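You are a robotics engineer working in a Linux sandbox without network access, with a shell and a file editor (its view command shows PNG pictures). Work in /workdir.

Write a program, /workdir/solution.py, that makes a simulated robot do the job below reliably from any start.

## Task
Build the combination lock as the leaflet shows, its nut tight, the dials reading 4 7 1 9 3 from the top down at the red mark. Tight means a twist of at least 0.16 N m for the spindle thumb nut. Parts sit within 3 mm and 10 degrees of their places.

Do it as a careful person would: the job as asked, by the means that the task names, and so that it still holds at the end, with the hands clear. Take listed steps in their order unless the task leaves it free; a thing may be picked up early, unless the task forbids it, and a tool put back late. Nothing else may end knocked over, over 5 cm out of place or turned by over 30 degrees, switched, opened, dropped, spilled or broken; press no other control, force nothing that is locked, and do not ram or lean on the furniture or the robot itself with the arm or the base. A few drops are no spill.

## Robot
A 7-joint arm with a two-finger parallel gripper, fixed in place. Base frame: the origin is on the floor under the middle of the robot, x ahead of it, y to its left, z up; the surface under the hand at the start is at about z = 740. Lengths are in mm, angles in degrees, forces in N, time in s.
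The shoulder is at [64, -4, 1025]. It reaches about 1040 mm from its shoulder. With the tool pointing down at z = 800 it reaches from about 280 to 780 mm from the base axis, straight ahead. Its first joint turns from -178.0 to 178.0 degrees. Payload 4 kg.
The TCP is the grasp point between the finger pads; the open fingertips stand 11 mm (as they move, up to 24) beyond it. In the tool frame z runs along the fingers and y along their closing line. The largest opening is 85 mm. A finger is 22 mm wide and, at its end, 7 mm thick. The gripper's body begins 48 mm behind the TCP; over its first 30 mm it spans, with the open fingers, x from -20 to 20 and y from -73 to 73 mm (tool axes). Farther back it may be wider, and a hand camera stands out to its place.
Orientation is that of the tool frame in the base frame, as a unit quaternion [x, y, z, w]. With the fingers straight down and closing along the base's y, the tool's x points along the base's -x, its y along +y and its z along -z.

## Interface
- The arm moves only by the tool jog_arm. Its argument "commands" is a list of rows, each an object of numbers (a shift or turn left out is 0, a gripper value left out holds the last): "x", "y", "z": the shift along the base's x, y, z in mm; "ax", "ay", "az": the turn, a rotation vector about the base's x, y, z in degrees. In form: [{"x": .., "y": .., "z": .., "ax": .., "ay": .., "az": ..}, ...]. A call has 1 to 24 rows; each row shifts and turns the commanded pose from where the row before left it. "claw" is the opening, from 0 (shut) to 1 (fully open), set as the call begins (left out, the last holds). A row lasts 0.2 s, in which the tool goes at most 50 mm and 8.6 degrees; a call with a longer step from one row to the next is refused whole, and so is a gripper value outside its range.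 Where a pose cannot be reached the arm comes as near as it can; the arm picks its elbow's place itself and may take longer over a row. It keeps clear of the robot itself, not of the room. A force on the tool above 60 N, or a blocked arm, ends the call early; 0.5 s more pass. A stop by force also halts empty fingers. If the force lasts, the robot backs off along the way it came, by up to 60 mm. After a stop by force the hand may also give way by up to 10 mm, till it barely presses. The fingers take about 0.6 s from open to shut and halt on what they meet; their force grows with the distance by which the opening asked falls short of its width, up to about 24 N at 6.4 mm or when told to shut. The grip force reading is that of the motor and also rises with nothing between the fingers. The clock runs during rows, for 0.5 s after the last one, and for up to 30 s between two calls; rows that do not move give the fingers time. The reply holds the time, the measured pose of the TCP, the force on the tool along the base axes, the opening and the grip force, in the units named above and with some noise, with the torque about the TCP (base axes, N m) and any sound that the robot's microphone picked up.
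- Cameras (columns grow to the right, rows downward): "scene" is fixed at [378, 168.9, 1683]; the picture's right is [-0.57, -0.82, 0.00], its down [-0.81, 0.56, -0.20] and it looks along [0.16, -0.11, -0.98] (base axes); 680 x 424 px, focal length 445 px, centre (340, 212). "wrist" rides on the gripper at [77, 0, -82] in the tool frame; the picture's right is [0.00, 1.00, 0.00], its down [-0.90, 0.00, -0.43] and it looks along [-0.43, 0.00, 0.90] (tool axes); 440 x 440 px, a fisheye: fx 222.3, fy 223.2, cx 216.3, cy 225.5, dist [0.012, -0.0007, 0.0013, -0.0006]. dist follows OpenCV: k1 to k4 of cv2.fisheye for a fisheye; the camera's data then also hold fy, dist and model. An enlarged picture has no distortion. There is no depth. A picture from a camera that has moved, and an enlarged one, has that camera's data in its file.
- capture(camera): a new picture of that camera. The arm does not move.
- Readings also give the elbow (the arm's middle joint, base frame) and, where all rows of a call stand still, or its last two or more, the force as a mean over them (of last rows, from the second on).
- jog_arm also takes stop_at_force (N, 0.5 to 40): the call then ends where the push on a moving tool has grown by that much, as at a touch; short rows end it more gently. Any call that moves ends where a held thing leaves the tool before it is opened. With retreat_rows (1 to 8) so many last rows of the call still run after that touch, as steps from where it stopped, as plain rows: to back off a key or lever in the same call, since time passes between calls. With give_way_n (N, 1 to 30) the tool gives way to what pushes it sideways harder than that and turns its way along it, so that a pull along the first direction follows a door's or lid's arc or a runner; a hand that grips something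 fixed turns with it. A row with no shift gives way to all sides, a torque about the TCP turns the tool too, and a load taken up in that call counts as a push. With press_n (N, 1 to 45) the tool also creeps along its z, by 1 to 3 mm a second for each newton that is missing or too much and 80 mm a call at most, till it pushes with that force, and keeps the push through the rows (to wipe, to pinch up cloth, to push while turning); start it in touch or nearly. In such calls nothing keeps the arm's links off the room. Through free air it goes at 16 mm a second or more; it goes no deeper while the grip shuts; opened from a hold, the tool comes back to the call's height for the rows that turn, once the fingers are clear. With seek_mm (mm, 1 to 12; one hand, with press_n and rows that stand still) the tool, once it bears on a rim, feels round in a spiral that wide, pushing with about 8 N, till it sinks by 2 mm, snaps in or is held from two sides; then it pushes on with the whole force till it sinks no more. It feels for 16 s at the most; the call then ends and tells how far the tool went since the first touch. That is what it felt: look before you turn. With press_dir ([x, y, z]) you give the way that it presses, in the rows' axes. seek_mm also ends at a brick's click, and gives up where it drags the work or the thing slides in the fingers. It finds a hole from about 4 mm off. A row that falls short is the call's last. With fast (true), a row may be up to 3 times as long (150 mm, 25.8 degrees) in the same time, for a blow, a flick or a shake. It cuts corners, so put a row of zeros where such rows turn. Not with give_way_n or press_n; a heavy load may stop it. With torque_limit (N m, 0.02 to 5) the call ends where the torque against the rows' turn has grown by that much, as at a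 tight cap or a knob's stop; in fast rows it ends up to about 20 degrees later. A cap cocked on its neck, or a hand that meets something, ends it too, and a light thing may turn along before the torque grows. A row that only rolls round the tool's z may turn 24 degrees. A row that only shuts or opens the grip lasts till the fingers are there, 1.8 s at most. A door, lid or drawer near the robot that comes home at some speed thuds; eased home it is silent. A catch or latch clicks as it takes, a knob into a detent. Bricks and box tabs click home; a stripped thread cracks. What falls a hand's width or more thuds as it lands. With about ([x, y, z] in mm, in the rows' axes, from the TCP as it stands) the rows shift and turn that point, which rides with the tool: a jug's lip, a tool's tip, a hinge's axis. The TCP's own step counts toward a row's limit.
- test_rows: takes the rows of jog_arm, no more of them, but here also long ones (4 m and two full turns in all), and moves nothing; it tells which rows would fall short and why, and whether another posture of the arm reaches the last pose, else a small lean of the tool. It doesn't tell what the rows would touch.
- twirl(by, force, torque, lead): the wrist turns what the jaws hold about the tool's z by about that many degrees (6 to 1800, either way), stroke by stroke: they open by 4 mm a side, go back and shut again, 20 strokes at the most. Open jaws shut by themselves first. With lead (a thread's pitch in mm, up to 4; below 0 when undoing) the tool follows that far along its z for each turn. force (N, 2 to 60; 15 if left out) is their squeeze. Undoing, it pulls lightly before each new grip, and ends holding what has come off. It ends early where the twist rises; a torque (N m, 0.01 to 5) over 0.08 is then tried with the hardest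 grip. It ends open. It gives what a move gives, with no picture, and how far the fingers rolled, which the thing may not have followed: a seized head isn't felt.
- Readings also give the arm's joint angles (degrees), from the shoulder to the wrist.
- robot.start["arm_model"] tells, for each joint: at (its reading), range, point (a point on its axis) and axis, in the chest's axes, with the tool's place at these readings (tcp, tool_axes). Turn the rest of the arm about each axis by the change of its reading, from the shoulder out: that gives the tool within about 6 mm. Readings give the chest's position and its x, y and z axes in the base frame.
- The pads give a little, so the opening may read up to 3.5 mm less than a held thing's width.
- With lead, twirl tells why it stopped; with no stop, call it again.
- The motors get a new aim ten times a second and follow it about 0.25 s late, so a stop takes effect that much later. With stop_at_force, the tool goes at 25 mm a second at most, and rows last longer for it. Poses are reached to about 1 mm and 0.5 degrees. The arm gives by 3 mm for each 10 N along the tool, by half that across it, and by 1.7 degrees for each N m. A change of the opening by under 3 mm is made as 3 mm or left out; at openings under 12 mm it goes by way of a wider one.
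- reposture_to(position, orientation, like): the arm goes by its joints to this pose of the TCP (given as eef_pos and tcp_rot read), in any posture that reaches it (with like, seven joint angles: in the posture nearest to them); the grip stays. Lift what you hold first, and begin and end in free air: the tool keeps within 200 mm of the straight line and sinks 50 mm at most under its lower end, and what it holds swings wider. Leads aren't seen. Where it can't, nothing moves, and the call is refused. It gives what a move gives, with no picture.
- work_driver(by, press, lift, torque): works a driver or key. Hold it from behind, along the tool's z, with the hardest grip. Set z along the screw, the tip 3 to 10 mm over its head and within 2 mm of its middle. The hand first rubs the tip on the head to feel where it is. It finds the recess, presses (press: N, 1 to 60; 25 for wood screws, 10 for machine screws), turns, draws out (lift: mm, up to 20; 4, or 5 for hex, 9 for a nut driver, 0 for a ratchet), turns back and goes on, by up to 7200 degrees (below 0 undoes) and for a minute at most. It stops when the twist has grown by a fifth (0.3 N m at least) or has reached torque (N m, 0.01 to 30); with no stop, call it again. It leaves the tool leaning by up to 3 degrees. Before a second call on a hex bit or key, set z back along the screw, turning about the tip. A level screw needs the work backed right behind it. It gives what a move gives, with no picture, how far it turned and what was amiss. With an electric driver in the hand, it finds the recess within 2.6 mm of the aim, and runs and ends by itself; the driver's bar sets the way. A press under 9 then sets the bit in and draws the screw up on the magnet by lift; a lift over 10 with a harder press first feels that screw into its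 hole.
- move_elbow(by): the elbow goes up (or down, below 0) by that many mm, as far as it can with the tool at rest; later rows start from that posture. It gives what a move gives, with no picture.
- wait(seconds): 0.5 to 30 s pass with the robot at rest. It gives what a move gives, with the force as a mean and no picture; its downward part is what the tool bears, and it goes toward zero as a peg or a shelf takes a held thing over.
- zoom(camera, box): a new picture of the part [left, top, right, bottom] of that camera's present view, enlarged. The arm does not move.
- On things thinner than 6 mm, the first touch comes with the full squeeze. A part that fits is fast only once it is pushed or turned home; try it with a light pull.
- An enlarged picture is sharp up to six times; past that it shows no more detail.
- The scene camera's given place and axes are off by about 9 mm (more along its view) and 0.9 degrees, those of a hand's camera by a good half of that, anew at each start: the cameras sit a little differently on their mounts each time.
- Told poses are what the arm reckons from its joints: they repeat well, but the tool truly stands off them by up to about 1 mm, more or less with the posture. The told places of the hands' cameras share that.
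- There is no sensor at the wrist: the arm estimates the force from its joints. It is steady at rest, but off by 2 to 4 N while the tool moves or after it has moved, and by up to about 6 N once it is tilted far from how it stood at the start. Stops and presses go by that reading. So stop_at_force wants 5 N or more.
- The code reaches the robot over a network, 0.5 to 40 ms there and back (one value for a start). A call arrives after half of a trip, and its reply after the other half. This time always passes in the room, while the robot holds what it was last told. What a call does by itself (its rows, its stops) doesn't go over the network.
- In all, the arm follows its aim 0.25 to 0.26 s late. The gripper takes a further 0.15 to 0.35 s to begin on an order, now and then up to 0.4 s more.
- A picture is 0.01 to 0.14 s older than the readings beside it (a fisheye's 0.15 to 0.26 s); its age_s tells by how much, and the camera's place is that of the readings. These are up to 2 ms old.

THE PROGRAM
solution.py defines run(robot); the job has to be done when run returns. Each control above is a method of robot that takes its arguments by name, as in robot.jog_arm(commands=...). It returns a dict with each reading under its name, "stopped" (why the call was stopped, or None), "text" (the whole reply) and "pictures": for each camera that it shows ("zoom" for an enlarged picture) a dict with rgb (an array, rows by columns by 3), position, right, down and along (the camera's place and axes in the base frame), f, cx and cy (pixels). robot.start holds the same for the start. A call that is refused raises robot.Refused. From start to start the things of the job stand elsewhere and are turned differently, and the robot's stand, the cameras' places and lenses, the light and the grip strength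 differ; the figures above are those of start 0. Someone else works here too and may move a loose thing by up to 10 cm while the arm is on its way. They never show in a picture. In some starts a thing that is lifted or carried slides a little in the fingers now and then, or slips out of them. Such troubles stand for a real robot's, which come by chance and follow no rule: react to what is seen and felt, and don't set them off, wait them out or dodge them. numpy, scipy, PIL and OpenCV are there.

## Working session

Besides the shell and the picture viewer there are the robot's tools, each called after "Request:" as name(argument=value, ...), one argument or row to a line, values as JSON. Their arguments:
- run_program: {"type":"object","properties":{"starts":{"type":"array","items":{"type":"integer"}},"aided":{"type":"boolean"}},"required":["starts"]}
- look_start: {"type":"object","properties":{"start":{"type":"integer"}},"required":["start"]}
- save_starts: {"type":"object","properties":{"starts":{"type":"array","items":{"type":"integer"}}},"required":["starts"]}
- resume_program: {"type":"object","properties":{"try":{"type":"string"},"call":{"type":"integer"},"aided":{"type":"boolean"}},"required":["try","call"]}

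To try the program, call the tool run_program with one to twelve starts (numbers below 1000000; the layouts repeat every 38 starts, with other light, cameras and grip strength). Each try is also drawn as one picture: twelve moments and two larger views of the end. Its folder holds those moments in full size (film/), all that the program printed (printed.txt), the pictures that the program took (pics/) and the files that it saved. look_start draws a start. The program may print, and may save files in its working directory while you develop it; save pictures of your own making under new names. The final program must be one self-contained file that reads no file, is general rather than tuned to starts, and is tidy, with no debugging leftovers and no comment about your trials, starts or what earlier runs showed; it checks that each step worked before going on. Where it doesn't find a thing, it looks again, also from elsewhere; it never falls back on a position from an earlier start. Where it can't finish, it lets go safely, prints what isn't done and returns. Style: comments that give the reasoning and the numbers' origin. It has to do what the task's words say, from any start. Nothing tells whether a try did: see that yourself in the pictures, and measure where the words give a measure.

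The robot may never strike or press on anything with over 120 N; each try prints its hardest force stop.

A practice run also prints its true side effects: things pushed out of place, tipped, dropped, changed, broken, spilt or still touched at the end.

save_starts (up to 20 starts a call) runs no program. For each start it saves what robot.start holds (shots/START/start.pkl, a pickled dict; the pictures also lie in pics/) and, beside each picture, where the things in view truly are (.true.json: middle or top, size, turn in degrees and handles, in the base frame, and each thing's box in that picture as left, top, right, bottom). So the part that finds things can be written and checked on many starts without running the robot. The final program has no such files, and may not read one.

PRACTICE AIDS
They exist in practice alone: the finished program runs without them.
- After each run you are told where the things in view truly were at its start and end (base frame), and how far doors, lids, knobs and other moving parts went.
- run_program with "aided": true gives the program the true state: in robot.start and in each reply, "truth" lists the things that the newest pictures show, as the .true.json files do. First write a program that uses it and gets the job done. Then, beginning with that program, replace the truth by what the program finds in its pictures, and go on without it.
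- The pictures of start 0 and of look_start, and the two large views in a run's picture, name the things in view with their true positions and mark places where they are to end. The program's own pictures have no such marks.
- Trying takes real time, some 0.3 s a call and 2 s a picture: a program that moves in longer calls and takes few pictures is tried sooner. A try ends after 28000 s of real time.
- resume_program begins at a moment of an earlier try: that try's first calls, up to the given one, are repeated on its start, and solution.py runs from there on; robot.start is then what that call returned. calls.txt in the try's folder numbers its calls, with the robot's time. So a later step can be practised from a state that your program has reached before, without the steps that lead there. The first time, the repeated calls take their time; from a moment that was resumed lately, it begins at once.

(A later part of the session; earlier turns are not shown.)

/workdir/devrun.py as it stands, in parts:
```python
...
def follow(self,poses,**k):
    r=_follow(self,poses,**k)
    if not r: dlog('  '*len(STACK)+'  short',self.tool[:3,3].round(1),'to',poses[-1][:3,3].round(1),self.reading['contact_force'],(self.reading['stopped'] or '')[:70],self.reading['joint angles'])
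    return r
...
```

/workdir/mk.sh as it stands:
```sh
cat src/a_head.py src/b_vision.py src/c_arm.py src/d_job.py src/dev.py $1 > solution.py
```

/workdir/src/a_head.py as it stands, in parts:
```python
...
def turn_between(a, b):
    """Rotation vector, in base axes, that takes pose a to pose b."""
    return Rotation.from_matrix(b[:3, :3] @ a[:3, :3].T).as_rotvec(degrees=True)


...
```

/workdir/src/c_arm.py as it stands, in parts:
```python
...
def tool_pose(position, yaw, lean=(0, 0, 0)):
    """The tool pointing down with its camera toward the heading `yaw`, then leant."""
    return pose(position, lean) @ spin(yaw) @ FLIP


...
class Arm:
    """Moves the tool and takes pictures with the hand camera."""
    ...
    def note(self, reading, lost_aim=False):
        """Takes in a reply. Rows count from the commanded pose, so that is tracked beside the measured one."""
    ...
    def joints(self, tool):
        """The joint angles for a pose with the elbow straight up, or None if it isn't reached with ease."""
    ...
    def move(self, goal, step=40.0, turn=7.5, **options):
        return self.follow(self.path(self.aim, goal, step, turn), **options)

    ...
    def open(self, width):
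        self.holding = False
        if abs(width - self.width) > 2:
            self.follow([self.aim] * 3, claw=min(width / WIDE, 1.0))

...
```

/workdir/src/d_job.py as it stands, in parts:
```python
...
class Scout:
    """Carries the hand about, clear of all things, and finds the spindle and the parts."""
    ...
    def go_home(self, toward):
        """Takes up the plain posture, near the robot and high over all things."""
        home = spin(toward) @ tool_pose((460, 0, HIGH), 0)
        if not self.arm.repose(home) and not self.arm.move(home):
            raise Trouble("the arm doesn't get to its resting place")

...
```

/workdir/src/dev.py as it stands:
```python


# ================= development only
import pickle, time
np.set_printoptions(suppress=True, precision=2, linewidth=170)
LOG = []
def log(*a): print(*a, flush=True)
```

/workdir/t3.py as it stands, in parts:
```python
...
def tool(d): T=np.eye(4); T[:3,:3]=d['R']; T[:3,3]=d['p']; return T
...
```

Request:
run_program(
  starts=[6,15,18,7],
)

```text
start 6: the program ran to its end; ended at 946 s after 435 calls; force stops 0; side effects: none; picture: runs/016_start6/film.png
truly, at the start (base frame, mm): dial core middle [540.0, 250.0, 756.0], turned -70.0 degrees; number dial middle [540.0, -10.0, 756.0], turned -90.0 degrees; dial core middle [540.0, 320.0, 756.0], turned -125.0 degrees; number dial middle [474.0, -92.0, 756.0], turned 133.0 degrees; dial core middle [778.0, 194.0, 745.0], turned -121.0 degrees; number dial middle [649.0, 14.0, 756.0], turned -169.0 degrees; dial core middle [718.0, 298.0, 756.0], turned 4.0 degrees; number dial middle [610.0, -80.0, 756.0], turned -50.0 degrees; dial core middle [704.0, 93.0, 756.0], turned -32.0 degrees; number dial middle [667.0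, -80.0, 756.0], turned 8.0 degrees; end collar middle [521.0, 95.0, 758.0], turned -1.0 degrees; spindle thumb nut middle [464.0, 94.0, 757.0], turned 7.0 degrees; lock spindle middle [610.0, 112.0, 811.0], turned -90.0 degrees; combination lock board middle [610.0, 120.0, 745.0], turned -90.0 degrees; combination lock leaflet middle [888.0, 95.0, 873.0], turned -89.0 degrees
truly, at the end (base frame, mm): number dial middle [610.0, 120.0, 812.0], turned 107.0 degrees; number dial middle [610.0, 121.0, 841.0], turned -72.0 degrees; number dial middle [610.0, 120.0, 802.0], turned -36.0 degrees; number dial middle [610.0, 120.0, 822.0], turned 36.0 degrees; number dial middle [611.0, 121.0, 832.0], turned -180.0 degrees; end collar middle [618.0, 120.0, 853.0], turned -90.0 degrees; spindle thumb nut middle [610.0, 120.0, 872.0], turned 172.0 degrees; lock spindle middle [610.0, 112.0, 811.0], turned -90.0 degrees; combination lock board middle [610.0, 120.0, 745.0], turned -90.0 degrees; combination lock leaflet middle [888.0, 95.0, 873.0], turned -89.0 degrees
thumb nut: the arm stopped on its way
thumb nut: the arm stopped on its way
thumb nut: the arm stopped on its way
thumb nut: the arm stopped on its way
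thumb nut: the arm stopped on its way
thumb nut: the arm stopped on its way
thumb nut: the arm stopped on its way
thumb nut: the arm stopped on its way
thumb nut: the arm stopped on its way
thumb nut: the arm stopped on its way
thumb nut: the arm stopped on its way
thumb nut: the arm stopped on its way
thumb nut: the arm stopped on its way
thumb nut: the arm stopped on its way
Stopped, thumb nut: too many tries. Not done: thumb nut
leaving: the arm stopped on its way

start 15: the program ran to its end; ended at 276 s after 142 calls; force stops 0; side effects: dial ring4 is still touched; picture: runs/016_start15/film.png
truly, at the start (base frame, mm): dial core middle [590.0, 370.0, 756.0], turned -13.0 degrees; number dial middle [507.0, 110.0, 755.0], turned 62.0 degrees; dial core middle [590.0, 470.0, 756.0], turned -125.0 degrees; number dial middle [573.0, 70.0, 756.0], turned -65.0 degrees; dial core middle [637.0, 366.0, 756.0], turned 0.0 degrees; number dial middle [651.0, 159.0, 756.0], turned -11.0 degrees; dial core middle [659.0, 450.0, 756.0], turned -65.0 degrees; number dial middle [704.0, 94.0, 756.0], turned -75.0 degrees; dial core middle [772.0, 436.0, 756.0], turned 84.0 degrees; number dial middle [754.0, 196.0, 756.0], turned -143.0 degrees; end collar middle [480.0, 320.0, 747.0], turned 2.0 degrees; spindle thumb nut middle [568.0, 238.0, 757.0], turned -133.0 degrees
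truly, at the end (base frame, mm): dial core middle [659.0, 270.0, 812.0], turned -90.0 degrees; number dial middle [507.0, 110.0, 755.0], turned 62.0 degrees; dial core middle [590.0, 470.0, 756.0], turned -125.0 degrees; number dial middle [573.0, 70.0, 756.0], turned -65.0 degrees; number dial middle [660.0, 270.0, 802.0], turned -36.0 degrees; dial core middle [659.0, 450.0, 756.0], turned -65.0 degrees; number dial middle [704.0, 94.0, 756.0], turned -75.0 degrees; dial core middle [772.0, 436.0, 756.0], turned 84.0 degrees; number dial middle [659.0, 272.0, 909.0], turned 108.0 degrees; end collar middle [480.0, 320.0, 747.0], turned 2.0 degrees; spindle thumb nut middle [568.0, 238.0, 757.0], turned -133.0 degrees; lock spindle middle [660.0, 262.0, 811.0], turned -90.0 degrees; combination lock board middle [660.0, 270.0, 745.0], turned -90.0 degrees; combination lock leaflet middle [924.0, 282.0, 873.0], turned -90.0 degrees
dial 2 (at 9): the dial has turned in the fingers
Stopped, there is no free spot on the board. Not done: dial 2 (at 9), core 3, dial 3 (at 1), core 4, dial 4 (at 7), core 5, dial 5 (at 4), end collar, thumb nut
leaving: there is no free spot on the board

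start 18: the program ran to its end; ended at 1039 s after 436 calls; force stops 0; side effects: none; picture: runs/016_start18/film.png
truly, at the start (base frame, mm): dial core middle [540.0, 350.0, 756.0], turned -70.0 degrees; number dial middle [476.0, 108.0, 756.0], turned -25.0 degrees; dial core middle [540.0, 420.0, 756.0], turned -125.0 degrees; number dial middle [536.0, -25.0, 756.0], turned 179.0 degrees; dial core middle [755.0, 339.0, 756.0], turned 39.0 degrees; number dial middle [622.0, 84.0, 756.0], turned 26.0 degrees; dial core middle [683.0, 264.0, 756.0], turned 164.0 degrees; number dial middle [596.0, 20.0, 756.0], turned -110.0 degrees; dial core middle [757.0, 254.0, 756.0], turned 151.0 degrees; number dial middle [702.0, 88.0, 756.0], turned 33.0 degrees; end collar middle [443.0, 331.0, 750.0], turned 55.0 degrees; spindle thumb nut middle [453.0, 189.0, 753.0], turned 156.0 degrees; lock spindle middle [610.0, 212.0, 811.0], turned -90.0 degrees; combination lock board middle [610.0, 220.0, 745.0], turned -90.0 degrees
truly, at the end (base frame, mm): number dial middle [611.0, 221.0, 822.0], turned 35.0 degrees; number dial middle [610.0, 220.0, 841.0], turned -72.0 degrees; number dial middle [611.0, 220.0, 802.0], turned -36.0 degrees; number dial middle [610.0, 220.0, 832.0], turned 180.0 degrees; number dial middle [611.0, 220.0, 812.0], turned 107.0 degrees; end collar middle [619.0, 220.0, 853.0], turned -90.0 degrees; spindle thumb nut middle [610.0, 220.0, 868.0], turned 138.0 degrees; lock spindle middle [610.0, 212.0, 811.0], turned -90.0 degrees; combination lock board middle [610.0, 220.0, 745.0], turned -90.0 degrees
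The lock is built and its nut is tight.

start 7: the program ran to its end; ended at 928 s after 381 calls; force stops 0; side effects: none; picture: runs/016_start7/film.png
truly, at the start (base frame, mm): dial core middle [640.0, 350.0, 756.0], turned -70.0 degrees; number dial middle [486.0, 108.0, 745.0], turned 57.0 degrees; dial core middle [647.0, 408.0, 756.0], turned -111.0 degrees; number dial middle [563.0, 26.0, 756.0], turned 51.0 degrees; dial core middle [693.0, 328.0, 756.0], turned -163.0 degrees; number dial middle [709.0, 107.0, 756.0], turned 104.0 degrees; dial core middle [839.0, 323.0, 756.0], turned -63.0 degrees; number dial middle [710.0, 20.0, 756.0], turned -50.0 degrees; dial core middle [843.0, 275.0, 756.0], turned -169.0 degrees; number dial middle [768.0, 94.0, 756.0], turned -5.0 degrees; end collar middle [526.0, 305.0, 747.0], turned 4.0 degrees; spindle thumb nut middle [605.0, 170.0, 757.0], turned -90.0 degrees; lock spindle middle [710.0, 212.0, 811.0], turned -90.0 degrees
truly, at the end (base frame, mm): number dial middle [709.0, 219.0, 842.0], turned -72.0 degrees; number dial middle [710.0, 220.0, 832.0], turned 179.0 degrees; number dial middle [710.0, 219.0, 802.0], turned -36.0 degrees; number dial middle [711.0, 221.0, 822.0], turned 36.0 degrees; number dial middle [710.0, 220.0, 812.0], turned 108.0 degrees; end collar middle [719.0, 220.0, 854.0], turned -90.0 degrees; spindle thumb nut middle [710.0, 220.0, 868.0], turned 91.0 degrees; lock spindle middle [710.0, 212.0, 811.0], turned -90.0 degrees; combination lock board middle [710.0, 220.0, 745.0], turned -90.0 degrees
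The lock is built and its nut is tight.
```

```bash
cd /workdir && grep -v "see#.*\(nut\|collar\|core\).*fit 0.[45]. False" runs/016_start15/log.txt | cut -c1-230
```

```text
    go_home [27.9, 13.3, 2.2, 86.7, -0.5, 80.2, -2.5] [0.0s]
    calibrate True [658.9 269.7 871.3] tilt 0.0 yaw 179.8 [0.8s]
  find_leaflet 167.0 [0.1s]
        see#[10] core [589.1 468.6 754.5] tilt 0.8 yaw 144.7 fit 0.90 True 
        see#[10] nut [587.5 467.2 745.6] tilt 3.3 yaw -0.0 fit 0.50 True 
      identify [588. 469. 755.] -> 1 [0.2s]
        see#[11] core [635.7 365.6 754.7] tilt 0.7 yaw -90.5 fit 0.87 True 
        see#[11] nut [638.2 367.5 754. ] tilt 1.0 yaw 0.0 fit 0.50 True 
      identify [636. 364. 755.] -> 2 [0.2s]
        see#[12] core [659.1 449.1 754.6] tilt 1.1 yaw -155.8 fit 0.89 True 
      identify [658. 448. 755.] -> 3 [0.2s]
        see#[13] core [772.  434.6 754.6] tilt 0.8 yaw -6.3 fit 0.83 True 
        see#[13] nut [774.5 433.2 743.8] tilt 2.2 yaw 0.0 fit 0.55 True 
      identify [772. 433. 755.] -> 4 [0.2s]
        see#[14] dial [753.9 195.8 756.6] tilt 0.7 yaw -34.8 fit 0.86 True 
        see#[14] nut [754.  195.7 754.5] tilt 0.3 yaw 0.0 fit 0.51 True 
      identify [752. 198. 755.] -> 5 [0.3s]
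        see#[16] dial [478.6 310.2 748.6] tilt 179.6 yaw 62.3 fit 0.48 True 
        see#[16] collar [478.8 310.5 746.9] tilt 0.4 yaw -88.7 fit 0.81 True 
      identify [480. 330. 755.] -> 6 [0.3s]
        see#[17] core [588.6 369.  754.8] tilt 0.7 yaw -102.5 fit 0.90 True 
      identify [589. 367. 755.] -> 7 [0.2s]
        see#[19] dial [703.2  94.2 755.8] tilt 0.7 yaw 32.5 fit 0.83 True 
      identify [701.  95. 755.] -> 8 [0.3s]
        see#[20] dial [649.8 158.4 755. ] tilt 0.7 yaw 96.6 fit 0.84 True 
        see#[20] collar [648.5 158.2 750.8] tilt 3.2 yaw -0.0 fit 0.60 False 
        see#[20] nut [649.5 158.5 753. ] tilt 0.8 yaw -0.0 fit 0.52 True 
      identify [648. 159. 755.] -> 9 [0.2s]
        see#[22, 23, 24] dial [506.2 109.6 754.7] tilt 45.1 yaw 154.0 fit 0.88 True 
      identify [507. 110. 755.] -> 10 [3.6s]
        see#[25] nut [566.6 238.4 757.1] tilt 0.8 yaw 0.0 fit 0.93 True 
      identify [567. 236. 755.] -> 11 [0.2s]
        see#[30] dial [572.3  70.2 755.7] tilt 0.6 yaw 43.3 fit 0.82 True 
        see#[30] nut [571.9  70.3 753.5] tilt 1.2 yaw -0.0 fit 0.53 True 
      identify [573.  69. 755.] -> 12 [0.2s]
    survey 12 parts [7.9s]
  choose core 1 [635.8 365.8 755.3] tilt 0.0 yaw -90.5 hold [ 0.   0.  21.3] pitch -0.0 roll -0.0 side 99 goes 2 [7.9s]
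    see#[31] core [636.5 365.2 755. ] tilt 0.5 yaw -90.7 fit 0.88 True [ 0.6  0.6 -0.2 -0.5  0.1 -0.2]
  pick True w 20.9 t 125.1 q [37.9, 65.1, 18.2, 42.5, -17.0, 74.1, -17.2] [0.1s]
    see#[32] core [659.2 270.5 896.4] tilt 0.8 yaw 179.8 fit 0.85 True [ 0.3 -1.2 -0.  -0.8 -0.2  0.2]
  put_on [-1.2  0.1 21.3] pitch -0.8 roll -0.0 side 99 [0.2s]
    see#[33] core [659.3 269.1 801.1] tilt 0.4 yaw 179.4 fit 0.58 True [-0.3  0.6 -0.2  0.   0.4 -0.4]
  inspect [-0.3  0.6 -0.2  0.   0.4 -0.4] [0.2s]
  choose dial 1 (at 3) [649.8 158.4 755.1] tilt 0.0 yaw 96.6 hold [ 0.   0.  20.7] pitch -0.0 roll -0.0 side -72 goes 2 [0.0s]
    see#[34] dial [650.1 158.9 755.7] tilt 0.8 yaw 96.6 fit 0.90 True [ 0.5 -0.4  0.6  0.8  0.   0. ]
  pick True w 32.4 t 174.6 q [19.9, 54.0, 10.6, 67.2, -10.1, 59.5, 15.9] [0.2s]
    see#[35] dial [658.6 269.3 895.7] tilt 1.6 yaw 71.6 fit 0.77 True [-0.2  0.   0.4  1.6  0.  -0.2]
  put_on [-0.1  0.2 20.3] pitch -1.5 roll 0.4 side -72 [0.1s]
    see#[36] dial [659.6 268.9 800.6] tilt 0.5 yaw 71.9 fit 0.78 True [-0.5 -0.9 -0.4 -0.5 -0.2  0.1]
  inspect [-0.5 -0.9 -0.4 -0.5 -0.2  0.1] [0.1s]
  choose core 2 [588.8 369.1 755.3] tilt 0.0 yaw -102.5 hold [ 0.   0.  21.3] pitch -0.0 roll -0.0 side 90 goes 2 [0.0s]
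    see#[37] core [589.  369.4 754.9] tilt 0.3 yaw -103.1 fit 0.92 True [-0.3  0.1 -0.3 -0.3 -0.1 -0.5]
  pick True w 21.2 t 220.6 q [42.3, 59.1, 18.3, 56.6, -16.8, 66.5, -39.0] [0.2s]
    see#[38] core [658.2 270.2 895.9] tilt 0.6 yaw 179.8 fit 0.83 True [ 0.1 -0.5 -0.2 -0.9 -0.2 -0.1]
  put_on [-0.5  0.1 21.5] pitch -0.9 roll -0.2 side 90 [0.2s]
    see#[39] core [659.1 269.  810.8] tilt 0.3 yaw 179.2 fit 0.56 True [-0.2  0.7 -0.4  0.   0.3 -0.6]
  inspect [-0.2  0.7 -0.4  0.   0.3 -0.6] [0.2s]
  choose dial 2 (at 9) [754.5 195.2 755.1] tilt 0.0 yaw -34.8 hold [-3.   0.  22.1] pitch -10.0 roll -0.0 side 36 goes 2 [0.0s]
    see#[40] dial [753.2 195.3 755.6] tilt 0.9 yaw -34.4 fit 0.86 True [-1.2 -0.6  0.5 -0.7  0.6  0.4]
  pick True w 32.4 t 269.6 q [22.2, 62.0, 14.6, 50.0, -11.8, 59.2, -9.6] [0.2s]
    see#[41] dial [659.8 272.2 899.5] tilt 0.8 yaw -144.4 fit 0.74 True [-1.9 -1.5  4.   0.3  0.7 -0.2]
  put_on RAISED Trouble('the dial has turned in the fingers') | stopped: None w 32.4 at [659.3 270.8 917.8] t 274.9 [32.8, 65.5, 31.3, 22.1, -20.3, 101.6, -128.5]
  back_off 276.2 [0.0s]
  set_down RAISED GiveUp('there is no free spot on the board') | stopped: None w 32.4 at [657.8 270.  925.7] t 276.2 [32.7, 65.0, 31.3, 21.7, -20.3, 102.5, -128.5]
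  back_off 276.2 [0.0s]
  set_down RAISED GiveUp('there is no free spot on the board') | stopped: None w 32.4 at [657.8 270.  925.7] t 276.2 [32.7, 65.0, 31.3, 21.7, -20.3, 102.5, -128.5]
```

```bash
cd /workdir && sed -n '/choose core 5/,$p' runs/016_start6/log.txt | head -70 | cut -c1-260
```

```text
  choose core 5 [778.  194.5 743.7] tilt 0.0 yaw -30.3 hold [ 8.1  0.  22.8] pitch 38.0 roll -0.0 side -153 goes 0 [0.5s]
    see#[57] core [777.3 193.9 744.1] tilt 0.5 yaw -30.3 fit 0.71 True [-0.3 -0.9  0.3 -0.2 -0.4 -0. ]
  pick True w 21.2 t 501.5 q [18.9, 54.7, -5.0, 83.8, 73.2, 19.1, 89.9] [0.1s]
      see#[58] core [644.1 256.2 755.3] tilt 1.3 yaw -43.8 fit 0.90 True 
      see#[58] nut [645.7 255.2 748.1] tilt 8.0 yaw -0.1 fit 0.50 True 
    identify [643. 256. 755.] -> 4 [0.2s]
  set_down  [0.3s]
    survey 4 parts [0.0s]
  choose core 5 [644.5 256.1 754.7] tilt 0.0 yaw -43.8 hold [ 0.   0.  21.3] pitch -0.0 roll -0.0 side 90 goes 2 [0.0s]
    see#[59] core [644.1 256.9 755.2] tilt 0.5 yaw -43.5 fit 0.90 True [-0.8  0.3  0.4 -0.5 -0.1  0.3]
  pick True w 21.2 t 531.1 q [19.4, 58.2, -10.2, 58.3, 9.7, 64.2, 17.6] [0.1s]
    see#[60] core [609.7 121.1 895.7] tilt 0.7 yaw 179.7 fit 0.87 True [-0.1 -0.6  0.2 -0.8  0.2 -0.7]
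  put_on [-0.6 -0.1 21.1] pitch -0.8 roll 0.2 side 91 [0.1s]
    see#[61] core [609.7 120.1 840.6] tilt 0.7 yaw 179.6 fit 0.61 True [-0.3  0.2 -0.1  0.1  0.7 -0.8]
  inspect [-0.3  0.2 -0.1  0.1  0.7 -0.8] [0.1s]
  choose dial 5 (at 4) [474.  -91.1 754.5] tilt 0.0 yaw -119.0 hold [ 0.   0.  20.7] pitch -0.0 roll -0.0 side 108 goes 2 [0.0s]
    see#[62] dial [474.1 -91.4 755.5] tilt 1.0 yaw -118.5 fit 0.87 True [ 0.2  0.3  1.  -0.9 -0.4  0.6]
  pick True w 32.4 t 581.3 q [-10.3, 35.0, 3.2, 110.1, -3.1, 34.7, 4.9] [0.1s]
    see#[63] dial [608.4 121.9 895.8] tilt 1.3 yaw 36.2 fit 0.77 True [-0.4  1.1  0.5 -1.4 -0.  -0. ]
  put_on [ 1.2 -0.1 20.3] pitch -1.4 roll 0.4 side 108 [0.2s]
    see#[64] dial [609.9 120.1 841. ] tilt 0.7 yaw 36.6 fit 0.73 True [ 0.2 -0.4  0.4 -0.6 -0.4  0.1]
  inspect [ 0.2 -0.4  0.4 -0.6 -0.4  0.1] [0.1s]
  choose end collar [520.5  85.9 756.7] tilt 0.0 yaw -91.9 hold [ 0.   0.  18.5] pitch -0.0 roll -0.0 side 171 goes 2 [0.0s]
    see#[65] collar [520.4  86.6 757.3] tilt 0.3 yaw -91.1 fit 0.80 True [-0.7 -0.1  0.6 -0.1 -0.3  0.8]
  pick True w 33.6 t 622.1 q [-0.4, 40.6, -16.4, 100.2, 15.8, 41.4, 55.4] [0.1s]
    see#[66] collar [609.5 120.2 898.2] tilt 0.5 yaw -178.9 fit 0.73 True [-0.6  0.1  0.9 -0.3 -0.4  0.4]
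  put_on [ 0.6 -0.  17.6] pitch -0.5 roll 0.2 side 171 [0.1s]
    see#[67] collar [609.1 119.9 852.8] tilt 0.4 yaw -177.9 fit 0.72 True [0.4 0.5 0.1 0.4 0.  1.7]
  inspect [0.4 0.5 0.1 0.4 0.  1.7] [0.1s]
  choose thumb nut [464.   94.1 756.2] tilt 0.0 yaw -0.0 hold [ 0.   0.  19.4] pitch -0.0 roll -0.0 side 27 goes 2 [0.1s]
    see#[68] nut [464.4  94.8 757.4] tilt 0.3 yaw -0.0 fit 0.88 True [ 0.4  0.7  1.1 -0.1  0.3 -0. ]
  pick True w 27.6 t 663.6 q [12.0, 34.4, -1.5, 111.4, 1.8, 34.0, 12.2] [0.1s]
    see#[69] nut [610.1 120.6 898. ] tilt 0.8 yaw -179.4 fit 0.88 True [0.3 0.2 0.9 0.3 0.8 0.1]
    twirl 360 0.25 False rolled 360.0 None [610.6 120.9 891.9] [0.1s]
  put_on [ 0.4 -0.1 18.5] pitch -0.6 roll 0.7 side 27 [0.2s]
    see#[70] nut [608.4 120.8 874.5] tilt 0.3 yaw -179.6 fit 0.79 True [ 1.1 -0.5  7.2  0.  -0.3 -0. ]
  inspect [ 1.1 -0.5 -0.6  0.  -0.3 -0. ] [0.1s]
    twirl 900 0.25 False rolled 740.0 None [610.  120.6 891.3] [0.1s]
  tighten False [0.2s]
    see#[71] nut [609.6 120.4 870.7] tilt 0.3 yaw -179.6 fit 0.72 True [-0.1 -0.1  3.5  0.2 -0.1 -0. ]
  inspect [-0.1 -0.1 -4.3  0.2 -0.1 -0. ] [0.1s]
    short [576.5 120.7 921.7] to [609.4 120.4 916.2] [1.1, -0.6, -3.5]  [58.3, 79.2, 116.6, 103.0, -87.1, 100.3, -175.5]
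  tighten RAISED Trouble('the arm stopped on its way') | stopped: None w 40.5 at [576.5 120.7 921.7] t 811.4 [58.3, 79.2, 116.6, 103.0, -87.1, 100.3, -175.5]
  back_off 812.6 [0.0s]
    see#[72] nut [608.6 120.3 871.7] tilt 0.4 yaw -179.6 fit 0.71 True [ 0.9  0.   4.4  0.  -0.4 -0. ]
  inspect [ 0.9  0.  -3.4  0.  -0.4 -0. ] [0.1s]
    short [577.  119.7 923. ] to [609.4 120.4 917.1] [-2.4, -0.3, -2.9]  [59.2, 77.1, 114.5, 103.4, -85.7, 97.2, -175.2]
  tighten RAISED Trouble('the arm stopped on its way') | stopped: None w 39.6 at [577.  119.7 923. ] t 821.3 [59.2, 77.1, 114.5, 103.4, -85.7, 97.2, -175.2]
  back_off 822.5 [0.0s]
    see#[73] nut [608.3 120.2 871.5] tilt 0.4 yaw -179.6 fit 0.73 True [ 1.1  0.2  4.3  0.1 -0.4 -0. ]
  inspect [ 1.1  0.2 -3.5  0.1 -0.4 -0. ] [0.1s]
    short [576.8 120.1 922.7] to [609.4 120.4 916.9] [-0.5, -2.6, -3.9]  [58.4, 78.9, 116.5, 102.9, -86.9, 100.0, -175.5]
  tighten RAISED Trouble('the arm stopped on its way') | stopped: None w 40.5 at [576.8 120.1 922.7] t 831.2 [58.4, 78.9, 116.5, 102.9, -86.9, 100.0, -175.5]
  back_off 832.3 [0.0s]
    see#[74] nut [609.5 120.5 870.9] tilt 0.1 yaw -179.6 fit 0.73 True [-0.  -0.2  3.7  0.1  0.   0. ]
  inspect [-0.  -0.2 -4.1  0.1  0.   0. ] [0.1s]
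    short [577.  119.8 923.6] to [609.4 120.4 916.4] [-2.2, -1.2, -1.7]  [59.1, 77.2, 114.7, 103.2, -85.8, 97.5, -175.5]
  tighten RAISED Trouble('the arm stopped on its way') | stopped: None w 39.6 at [577.  119.8 923.6] t 841.3 [59.1, 77.2, 114.7, 103.2, -85.8, 97.5, -175.5]
  back_off 842.4 [0.0s]
    see#[75] nut [608.3 120.5 871.4] tilt 0.3 yaw -179.6 fit 0.71 True [ 1.2 -0.1  4.2 -0.1 -0.3  0. ]
  inspect [ 1.2 -0.1 -3.6 -0.1 -0.3  0. ] [0.1s]
    short [577.5 120.8 922.5] to [609.4 120.4 916.8] [-0.3, -1.3, -2.0]  [58.7, 78.1, 115.4, 102.9, -86.4, 98.8, -175.5]
  tighten RAISED Trouble('the arm stopped on its way') | stopped: None w 40.5 at [577.5 120.8 922.5] t 851.3 [58.7, 78.1, 115.4, 102.9, -86.4, 98.8, -175.5]
  back_off 852.5 [0.0s]
    see#[76] nut [609.7 120.6 870.9] tilt 0.2 yaw -179.6 fit 0.68 True [-0.3 -0.3  3.7  0.2  0.1  0. ]
  inspect [-0.3 -0.3 -4.1  0.2  0.1  0. ] [0.1s]
    short [576.  120.1 922.4] to [609.4 120.4 916.3] [-1.2, -1.2, -2.2]  [59.2, 77.6, 115.0, 103.6, -86.0, 97.8, -175.4]
  tighten RAISED Trouble('the arm stopped on its way') | stopped: None w 39.6 at [576.  120.1 922.4] t 861.6 [59.2, 77.6, 115.0, 103.6, -86.0, 97.8, -175.4]
  back_off 862.7 [0.0s]
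    see#[77] nut [609.7 120.6 871. ] tilt 0.2 yaw -179.6 fit 0.73 True [-0.2 -0.3  3.7  0.1  0.   0. ]
```

```bash
cd /workdir && cat > brief.sh <<'EOF'
#!/bin/sh
# condensed log
for r in "$@"; do echo "=== $r"; python - "$r" <<'PY'
import sys,re
L=open(sys.argv[1]+'/log.txt').read().split('\n')
last=None
for i,l in enumerate(L):
    s=l.strip()
    if s.startswith('see#'):
        m=re.search(r'fit (\d\.\d+) (True|False)( \[.*\])?',s)
        fit=float(m[1]) if m else 0
        if m and m[3]:
            v=[float(x) for x in m[3].strip(' []').split()]
            if fit<0.6 or m[2]=='False' or max(map(abs,v[:3]))>2 or max(map(abs,v[3:]))>3: print(l[:170])
        elif ',' in s.split(']')[0]: print(l[:170])
        continue
    if s.startswith(('identify','put_on [','pick True','go_home','back_off')) and 'RAISED' not in s: continue
    if s.startswith('choose') and 'goes 2' in s: print(re.sub(r' tilt 0.0 yaw \S+| roll \S+| goes 2.*|hold \[.*?\]','',l)); continue
    if s.startswith('inspect ['):
        v=[float(x) for x in s.split('[')[1].split(']')[0].split()]
        if max(map(abs,v[:3]))<1.7 and max(map(abs,v[3:]))<3: continue
    if s.startswith('seek') and 'sank and bears' in s: print('    seek ok'); continue
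    print(l[:230])
PY
done
EOF
chmod +x brief.sh; ./brief.sh runs/016_start7 runs/016_start18
```

```text
=== runs/016_start7
    calibrate True [710.3 219.8 871.1] tilt 0.0 yaw -179.4 [0.8s]
  find_leaflet 177.0 [0.1s]
    survey 12 parts [4.5s]
  choose core 1 [693.  327.6 755.1]  pitch -0.0 side -90
  choose dial 1 (at 3) [708.6 106.  754.9]  pitch -0.0 side 144
    short [710.7 219.5 830.6] to [710.8 219.8 824.3] [-1.0, -1.3, 8.2]  [30.2, 68.5, 46.5, 37.3, -43.0, 85.1, -147.4]
    seek ok
  choose core 2 [640.2 349.8 755.1]  pitch -0.0 side -90
    see#[37] core [709.6 219.7 812.8] tilt 0.7 yaw 180.0 fit 0.59 True [ 0.8  0.2  1.7  0.7 -0.2 -0.7]
  inspect [ 0.8  0.2  1.7  0.7 -0.2 -0.7] [0.1s]
  choose dial 2 (at 9) [769.1  93.6 754.9]  pitch -0.0 side -108
  choose core 3 [647.2 408.1 755.1]  pitch -0.0 side -90
    see#[43] core [710.2 220.3 820.8] tilt 0.6 yaw -179.6 fit 0.57 True [ 0.1 -0.5 -0.4  0.2  0.5 -0.2]
  choose dial 3 (at 1) [709.9  19.7 754.9]  pitch -0.0 side -72
  choose core 4 [844.5 274.3 755.1] tilt 0.0 yaw 101.6 hold [-8.3  0.  22.4] pitch -30.0 roll -0.0 side -90 goes 0 [0.1s]
  set_down  [0.2s]
    survey 6 parts [0.0s]
  choose core 4 [608.9 308.5 755.1]  pitch -0.0 side -90
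    see#[51] core [710.5 219.8 830.9] tilt 0.9 yaw -179.6 fit 0.57 True [-0.2  0.  -0.2  0.5  0.7 -0.2]
  choose dial 4 (at 7) [562.7  25.3 754.9]  pitch -0.0 side -144
    short [711.3 219.5 861. ] to [710.7 219.7 851.2] [-1.2, -0.1, 3.9]  [25.1, 64.0, 23.7, 34.7, -20.2, 83.8, 132.1]
    seek ok
  choose core 5 [839.5 322.9 755.1] tilt 0.0 yaw -152.3 hold [-8.1  0.  22.8] pitch -38.0 roll -0.0 side 135 goes 0 [0.1s]
  set_down  [0.3s]
    survey 4 parts [0.0s]
  choose core 5 [608.8 309.4 755.1]  pitch -0.0 side -90
  choose dial 5 (at 4) [486.9 107.7 743.9]  pitch -0.0 side -144
    short [710.7 220.6 868.9] to [710.9 220.7 860.2] [0.3, 0.1, 1.0]  [33.4, 71.6, 72.3, 33.9, -65.0, 96.3, -108.6]
    seek ok
  choose end collar [527.7 295.2 746.1]  pitch -0.0 side 180
    see#[64] collar [710.5 220.5 894.7] tilt 0.4 yaw -179.3 fit 0.74 True [ 0.4  0.3 -2.5 -0.2 -0.2  0.2]
  choose thumb nut [605.1 169.6 756.6]  pitch -0.0 side 0
    twirl 360 0.25 False rolled 360.0 None [710.5 219.6 892.9] [0.0s]
    see#[68] nut [710.9 220.1 873.7] tilt 0.5 yaw -179.4 fit 0.81 True [-0.6 -0.3  6.   0.4  0.3  0. ]
  inspect [-0.6 -0.3 -1.8  0.4  0.3  0. ] [0.1s]
    twirl 900 0.25 False rolled 900.0 None [710.2 220.  892.2] [0.1s]
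  tighten False [0.1s]
    see#[69] nut [710.4 220.2 871.1] tilt 0.4 yaw -179.4 fit 0.81 True [-0.  -0.4  3.5  0.4 -0.  -0. ]
  inspect [-0.  -0.4 -4.3  0.4 -0.  -0. ] [0.1s]
    twirl 900 0.25 False rolled 900.0 None [710.5 220.  888.5] [0.1s]
  tighten False [0.1s]
  inspect [-0.2 -0.5 -7.5  0.3  0.1  0. ] [0.1s]
    twirl 450 0.25 True rolled 7.0 the twist at the wrist rose to the torque asked for [709.6 220.  888.3] [0.0s]
    twirl 90 0.25 True rolled 2.0 the twist at the wrist rose to the torque asked for [709.8 220.  888.2] [0.0s]
  tighten True [0.0s]
  check [] [0.1s]

=== runs/016_start18
    calibrate True [610.3 219.6 872.2] tilt 0.0 yaw -179.9 [0.9s]
  find_leaflet 178.0 [0.1s]
        see#[18, 19, 20] collar [449.8 324.4 753.1] tilt 25.5 yaw -39.0 fit 0.81 True 
        see#[49, 50, 51] nut [453.1 188.9 753.2] tilt 52.5 yaw -5.1 fit 0.75 True 
    survey 12 parts [20.9s]
  choose core 1 [683.3 263.6 756.2]  pitch -0.0 side -81
  choose dial 1 (at 3) [621.7  83.6 756. ]  pitch -0.0 side -108
  choose core 2 [540.1 349.7 756.2]  pitch -0.0 side -90
    see#[60] core [610.1 219.5 812.3] tilt 0.4 yaw 179.5 fit 0.57 True [ 0.2  0.1  0.1  0.   0.4 -0.6]
  choose dial 2 (at 9) [701.9  87.7 756. ]  pitch -0.0 side -144
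    short [609.9 218.1 841.9] to [610.  218.3 832.1] [-3.7, 0.7, 0.7]  [24.2, 48.5, 6.4, 70.6, -6.6, 61.1, 54.5]
    seek ok
  choose core 3 [757.3 253.9 756.2]  pitch -10.0 side -90
    see#[66] core [610.4 219.9 822.2] tilt 0.4 yaw 179.1 fit 0.55 True [-0.1 -0.3 -0.   0.1  0.4 -1. ]
  choose dial 3 (at 1) [475.9 107.6 756. ]  pitch -0.0 side -72
    short [610.7 218.9 850.1] to [610.1 219.  841.4] [-4.5, -0.8, 15.6]  [27.7, 48.0, 13.0, 70.6, -11.8, 62.0, 58.9]
    seek ok
  choose core 4 [755.2 338.6 756.2]  pitch -10.0 side 81
    see#[72] core [610.4 219.7 832. ] tilt 0.3 yaw 177.5 fit 0.54 True [-0.1 -0.1 -0.2 -0.1  0.3 -2.6]
  choose dial 4 (at 7) [596.   19.4 756. ]  pitch -0.0 side 0
  choose core 5 [540.1 419.2 756.2]  pitch -0.0 side -90
  choose dial 5 (at 4) [535.7 -25.4 756. ]  pitch -0.0 side 72
  choose end collar [449.8 324.4 753.1] tilt 25.5 yaw -39.0 hold [ 2.6  0.  19.9] pitch 10.0 roll -0.0 side -162 goes 0 [0.2s]
  set_down  [0.3s]
    survey 2 parts [0.0s]
  choose end collar [511.4 309.8 758.2]  pitch -0.0 side 180
  choose thumb nut [453.1 188.9 753.2] tilt 52.5 yaw -5.1 hold [ 7.2  0.  21.3] pitch 38.0 roll -0.0 side 9 goes 0 [0.4s]
    short [503.1 131.9 779. ] to [503.6 132.  777.9] [-0.1, 1.0, 2.0]  [71.2, 53.1, 49.4, 129.7, 20.1, -10.6, 95.7]
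  set_down  [0.4s]
    survey 1 parts [0.0s]
  choose thumb nut [511.  128.3 757.7]  pitch -0.0 side 0
    twirl 360 0.25 False rolled 360.0 None [610.5 219.5 893.3] [0.0s]
    see#[92] nut [610.2 219.6 874.9] tilt 0.1 yaw -179.9 fit 0.76 True [ 0.2 -0.1  6.2  0.1  0.1  0. ]
    twirl 900 0.25 False rolled 900.0 None [610.4 219.6 892.5] [0.1s]
  tighten False [0.1s]
    see#[93] nut [609.1 219.9 872.2] tilt 0.2 yaw -179.9 fit 0.75 True [ 1.2 -0.3  3.5 -0.1 -0.2  0. ]
  inspect [ 1.2 -0.3 -4.3 -0.1 -0.2  0. ] [0.1s]
    twirl 900 0.25 True rolled 862.0 the twist at the wrist rose to the torque asked for [610.4 219.9 891.3] [0.1s]
  tighten False [0.1s]
  inspect [ 0.3  0.1 -7.5  0.1  0.3  0. ] [0.1s]
    twirl 450 0.25 True rolled 2.0 the twist at the wrist rose to the torque asked for [610.4 219.8 889.8] [0.0s]
    twirl 90 0.25 True rolled 0.0 the twist at the wrist rose to the torque asked for [610.5 219.8 889.8] [0.0s]
  tighten True [0.1s]
  check [] [0.0s]
```

```bash
cd /workdir && cat > e12.py <<'EOF'
def run(robot):
    arm=Arm(robot); sc=Scout(arm); sc.go_home(15)
    def st(t): r=arm.reading; print(t,r['clock'],r['joint angles'],'elbow',r['elbow'],'model',arm.joints(arm.tool).round(),'miss',arm.tool[:3,3]-arm.aim[:3,3],turn_between(arm.aim,arm.tool),r['stopped'])
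    for P,yaw in (((600,120,980),150),((600,120,980),-120),((700,220,930),170),((450,0,930),-140)):
        arm.move(tool_pose(P,yaw)); st('moved')
        for by in (None,):
            q=arm.joints(arm.tool); by=arm.shoulder[2]+arm.upper*np.cos(np.radians(q[1]))-arm.reading['elbow'][2]
            try:
                r=arm.note(robot.move_elbow(by=float(by)+5)); st(f'elbow {by:.0f}'); print(r['text'][:300])
            except robot.Refused as e: print('refused',e)
        arm.follow([arm.aim]); st('still')
    for by in (-150,400,1000):
        try: r=arm.note(robot.move_elbow(by=by)); st(f'elbow {by}'); print(r['text'][:200])
        except robot.Refused as e: print('refused',e)
EOF
sh mk.sh e12.py
```

```text
(no output)
```

Request:
run_program(
  starts=[0],
)

```text
start 0: the program ran to its end; ended at 61 s after 19 calls; force stops 0; side effects: none; picture: runs/017_start0/film.png
truly, at the start (base frame, mm): dial core middle [540.0, 250.0, 756.0], turned -70.0 degrees; number dial middle [416.0, 40.0, 745.0], turned -109.0 degrees; dial core middle [546.0, 293.0, 756.0], turned -26.0 degrees; number dial middle [538.0, -106.0, 756.0], turned -70.0 degrees; dial core middle [701.0, 44.0, 756.0], turned -136.0 degrees; number dial middle [591.0, 14.0, 756.0], turned 74.0 degrees; dial core middle [657.0, 262.0, 756.0], turned -67.0 degrees; number dial middle [604.0, -96.0, 756.0], turned -65.0 degrees; dial core middle [715.0, 102.0, 756.0], turned 114.0 degrees; number dial middle [678.0, -95.0, 756.0], turned 152.0 degrees; end collar middle [506.0, 191.0, 758.0], turned 135.0 degrees; spindle thumb nut middle [375.0, 157.0, 746.0], turned -4.0 degrees; lock spindle middle [610.0, 112.0, 811.0], turned -90.0 degrees; combination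 lock board middle [610.0, 120.0, 745.0], turned -90.0 degrees
truly, at the end (base frame, mm): dial core middle [540.0, 250.0, 756.0], turned -70.0 degrees; number dial middle [416.0, 40.0, 745.0], turned -109.0 degrees; dial core middle [546.0, 293.0, 756.0], turned -26.0 degrees; number dial middle [538.0, -106.0, 756.0], turned -70.0 degrees; dial core middle [701.0, 44.0, 756.0], turned -136.0 degrees; number dial middle [591.0, 14.0, 756.0], turned 74.0 degrees; dial core middle [657.0, 262.0, 756.0], turned -67.0 degrees; number dial middle [604.0, -96.0, 756.0], turned -65.0 degrees; dial core middle [715.0, 102.0, 756.0], turned 114.0 degrees; number dial middle [678.0, -95.0, 756.0], turned 152.0 degrees; end collar middle [506.0, 191.0, 758.0], turned 135.0 degrees; spindle thumb nut middle [375.0, 157.0, 746.0], turned -4.0 degrees; lock spindle middle [610.0, 112.0, 811.0], turned -90.0 degrees; combination lock board middle [610.0, 120.0, 745.0], turned -90.0 degrees
7] [0.2  0.11 0.26] None
moved 36.7 [10.7, 63.9, -41.7, 28.5, 36.5, 93.7, 141.0] elbow [431.0, 63.0, 1214.1] model [ 19.  60.   0.  30.  -0.  90. 151.] miss [ 1.5  2.  -0.5] [ 0.34 -0.03  0.24] None
elbow 23 38.8 [18.5, 59.9, -1.8, 29.6, 1.3, 90.4, 150.8] elbow [407.0, 110.0, 1236.2] model [ 19.  60.   0.  30.  -0.  90. 151.] miss [1.2 2.1 0. ] [ 0.34 -0.03  0.13] None
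clock: 38.8
eef_pos: [701.2, 222.1, 930.0]
tcp_rot: [0.086, 0.996, 0.003, 0.0]
contact_force: [1.2, -0.8, 1.0]
torque: [0.13, 0.38, -0.01]
grip_width: 85.1
grip_force: 0.0
joint angles: [18.5, 59.9, -1.8, 29.6, 1.3, 90.4, 150.8]
elbow: [407.0, 110.0, 1236.2]
chest position: [0.1, 0.0, 1024.9]
chest 
still 39.9 [18.4, 59.9, -1.9, 29.6, 1.4, 90.4, 150.8] elbow [407.0, 110.0, 1236.2] model [ 19.  60.   0.  30.  -0.  90. 151.] miss [ 1.2  2.1 -0.1] [ 0.34 -0.03  0.13] None
moved 50.1 [50.5, 36.4, 78.2, 108.5, -38.9, 68.8, -98.2] elbow [230.0, 189.9, 1360.0] model [   0.   19.    0.  107.   -1.   55. -140.] miss [0.  3.9 0.2] [0.54 0.2  0.24] None
elbow 63 53.0 [9.5, 18.7, 12.4, 107.4, -5.5, 54.6, -134.2] elbow [195.1, 16.9, 1422.9] model [   0.   19.    0.  107.   -1.   54. -139.] miss [-0.6  3.7  0. ] [0.54 0.2  0.35] None
clock: 53.0
eef_pos: [449.4, 3.7, 930.0]
tcp_rot: [-0.345, 0.939, 0.005, 0.0]
contact_force: [2.2, -0.9, 2.3]
torque: [0.24, 0.45, -0.06]
grip_width: 85.1
grip_force: 0.0
joint angles: [9.5, 18.7, 12.4, 107.4, -5.5, 54.6, -134.2]
elbow: [195.1, 16.9, 1422.9]
chest position: [0.1, 0.0, 1024.9]
chest 
still 54.1 [9.6, 18.7, 12.5, 107.4, -5.5, 54.6, -134.2] elbow [196.1, 17.0, 1423.0] model [   0.   19.    0.  107.   -1.   54. -139.] miss [-0.7  3.7 -0.2] [0.54 0.2  0.35] None
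elbow -150 57.7 [52.7, 52.7, 97.5, 108.9, -52.5, 84.7, -82.9] elbow [275.1, 261.9, 1275.0] model [   0.   19.    0.  107.   -0.   54. -140.] miss [-0.7  4.1 -0.4] [0.32 0.12 0.35] None
clock: 57.7
eef_pos: [449.3, 4.1, 929.6]
tcp_rot: [-0.345, 0.939, 0.003, 0.0]
contact_force: [1.9, -0.5, 0.2]
torque: [0.19, 0.41, -0.12]
grip_width: 85.1
grip_force: 0.0
joint angles: [52.7, 52.7, 97
elbow 400 60.7 [21.6, 19.6, 28.2, 107.8, -11.5, 55.4, -127.9] elbow [196.1, 46.9, 1420.1] model [   0.   19.    0.  107.   -0.   54. -140.] miss [-0.4  3.8  0.3] [0.36 0.01 0.35] None
clock: 60.7
eef_pos: [449.6, 3.8, 930.3]
tcp_rot: [-0.345, 0.939, 0.003, 0.001]
contact_force: [1.8, -1.0, -1.0]
torque: [0.07, 0.27, -0.09]
grip_width: 85.1
grip_force: 0.0
joint angles: [21.6, 19.6,
refused 1000 is not a number from -400 to 400
```

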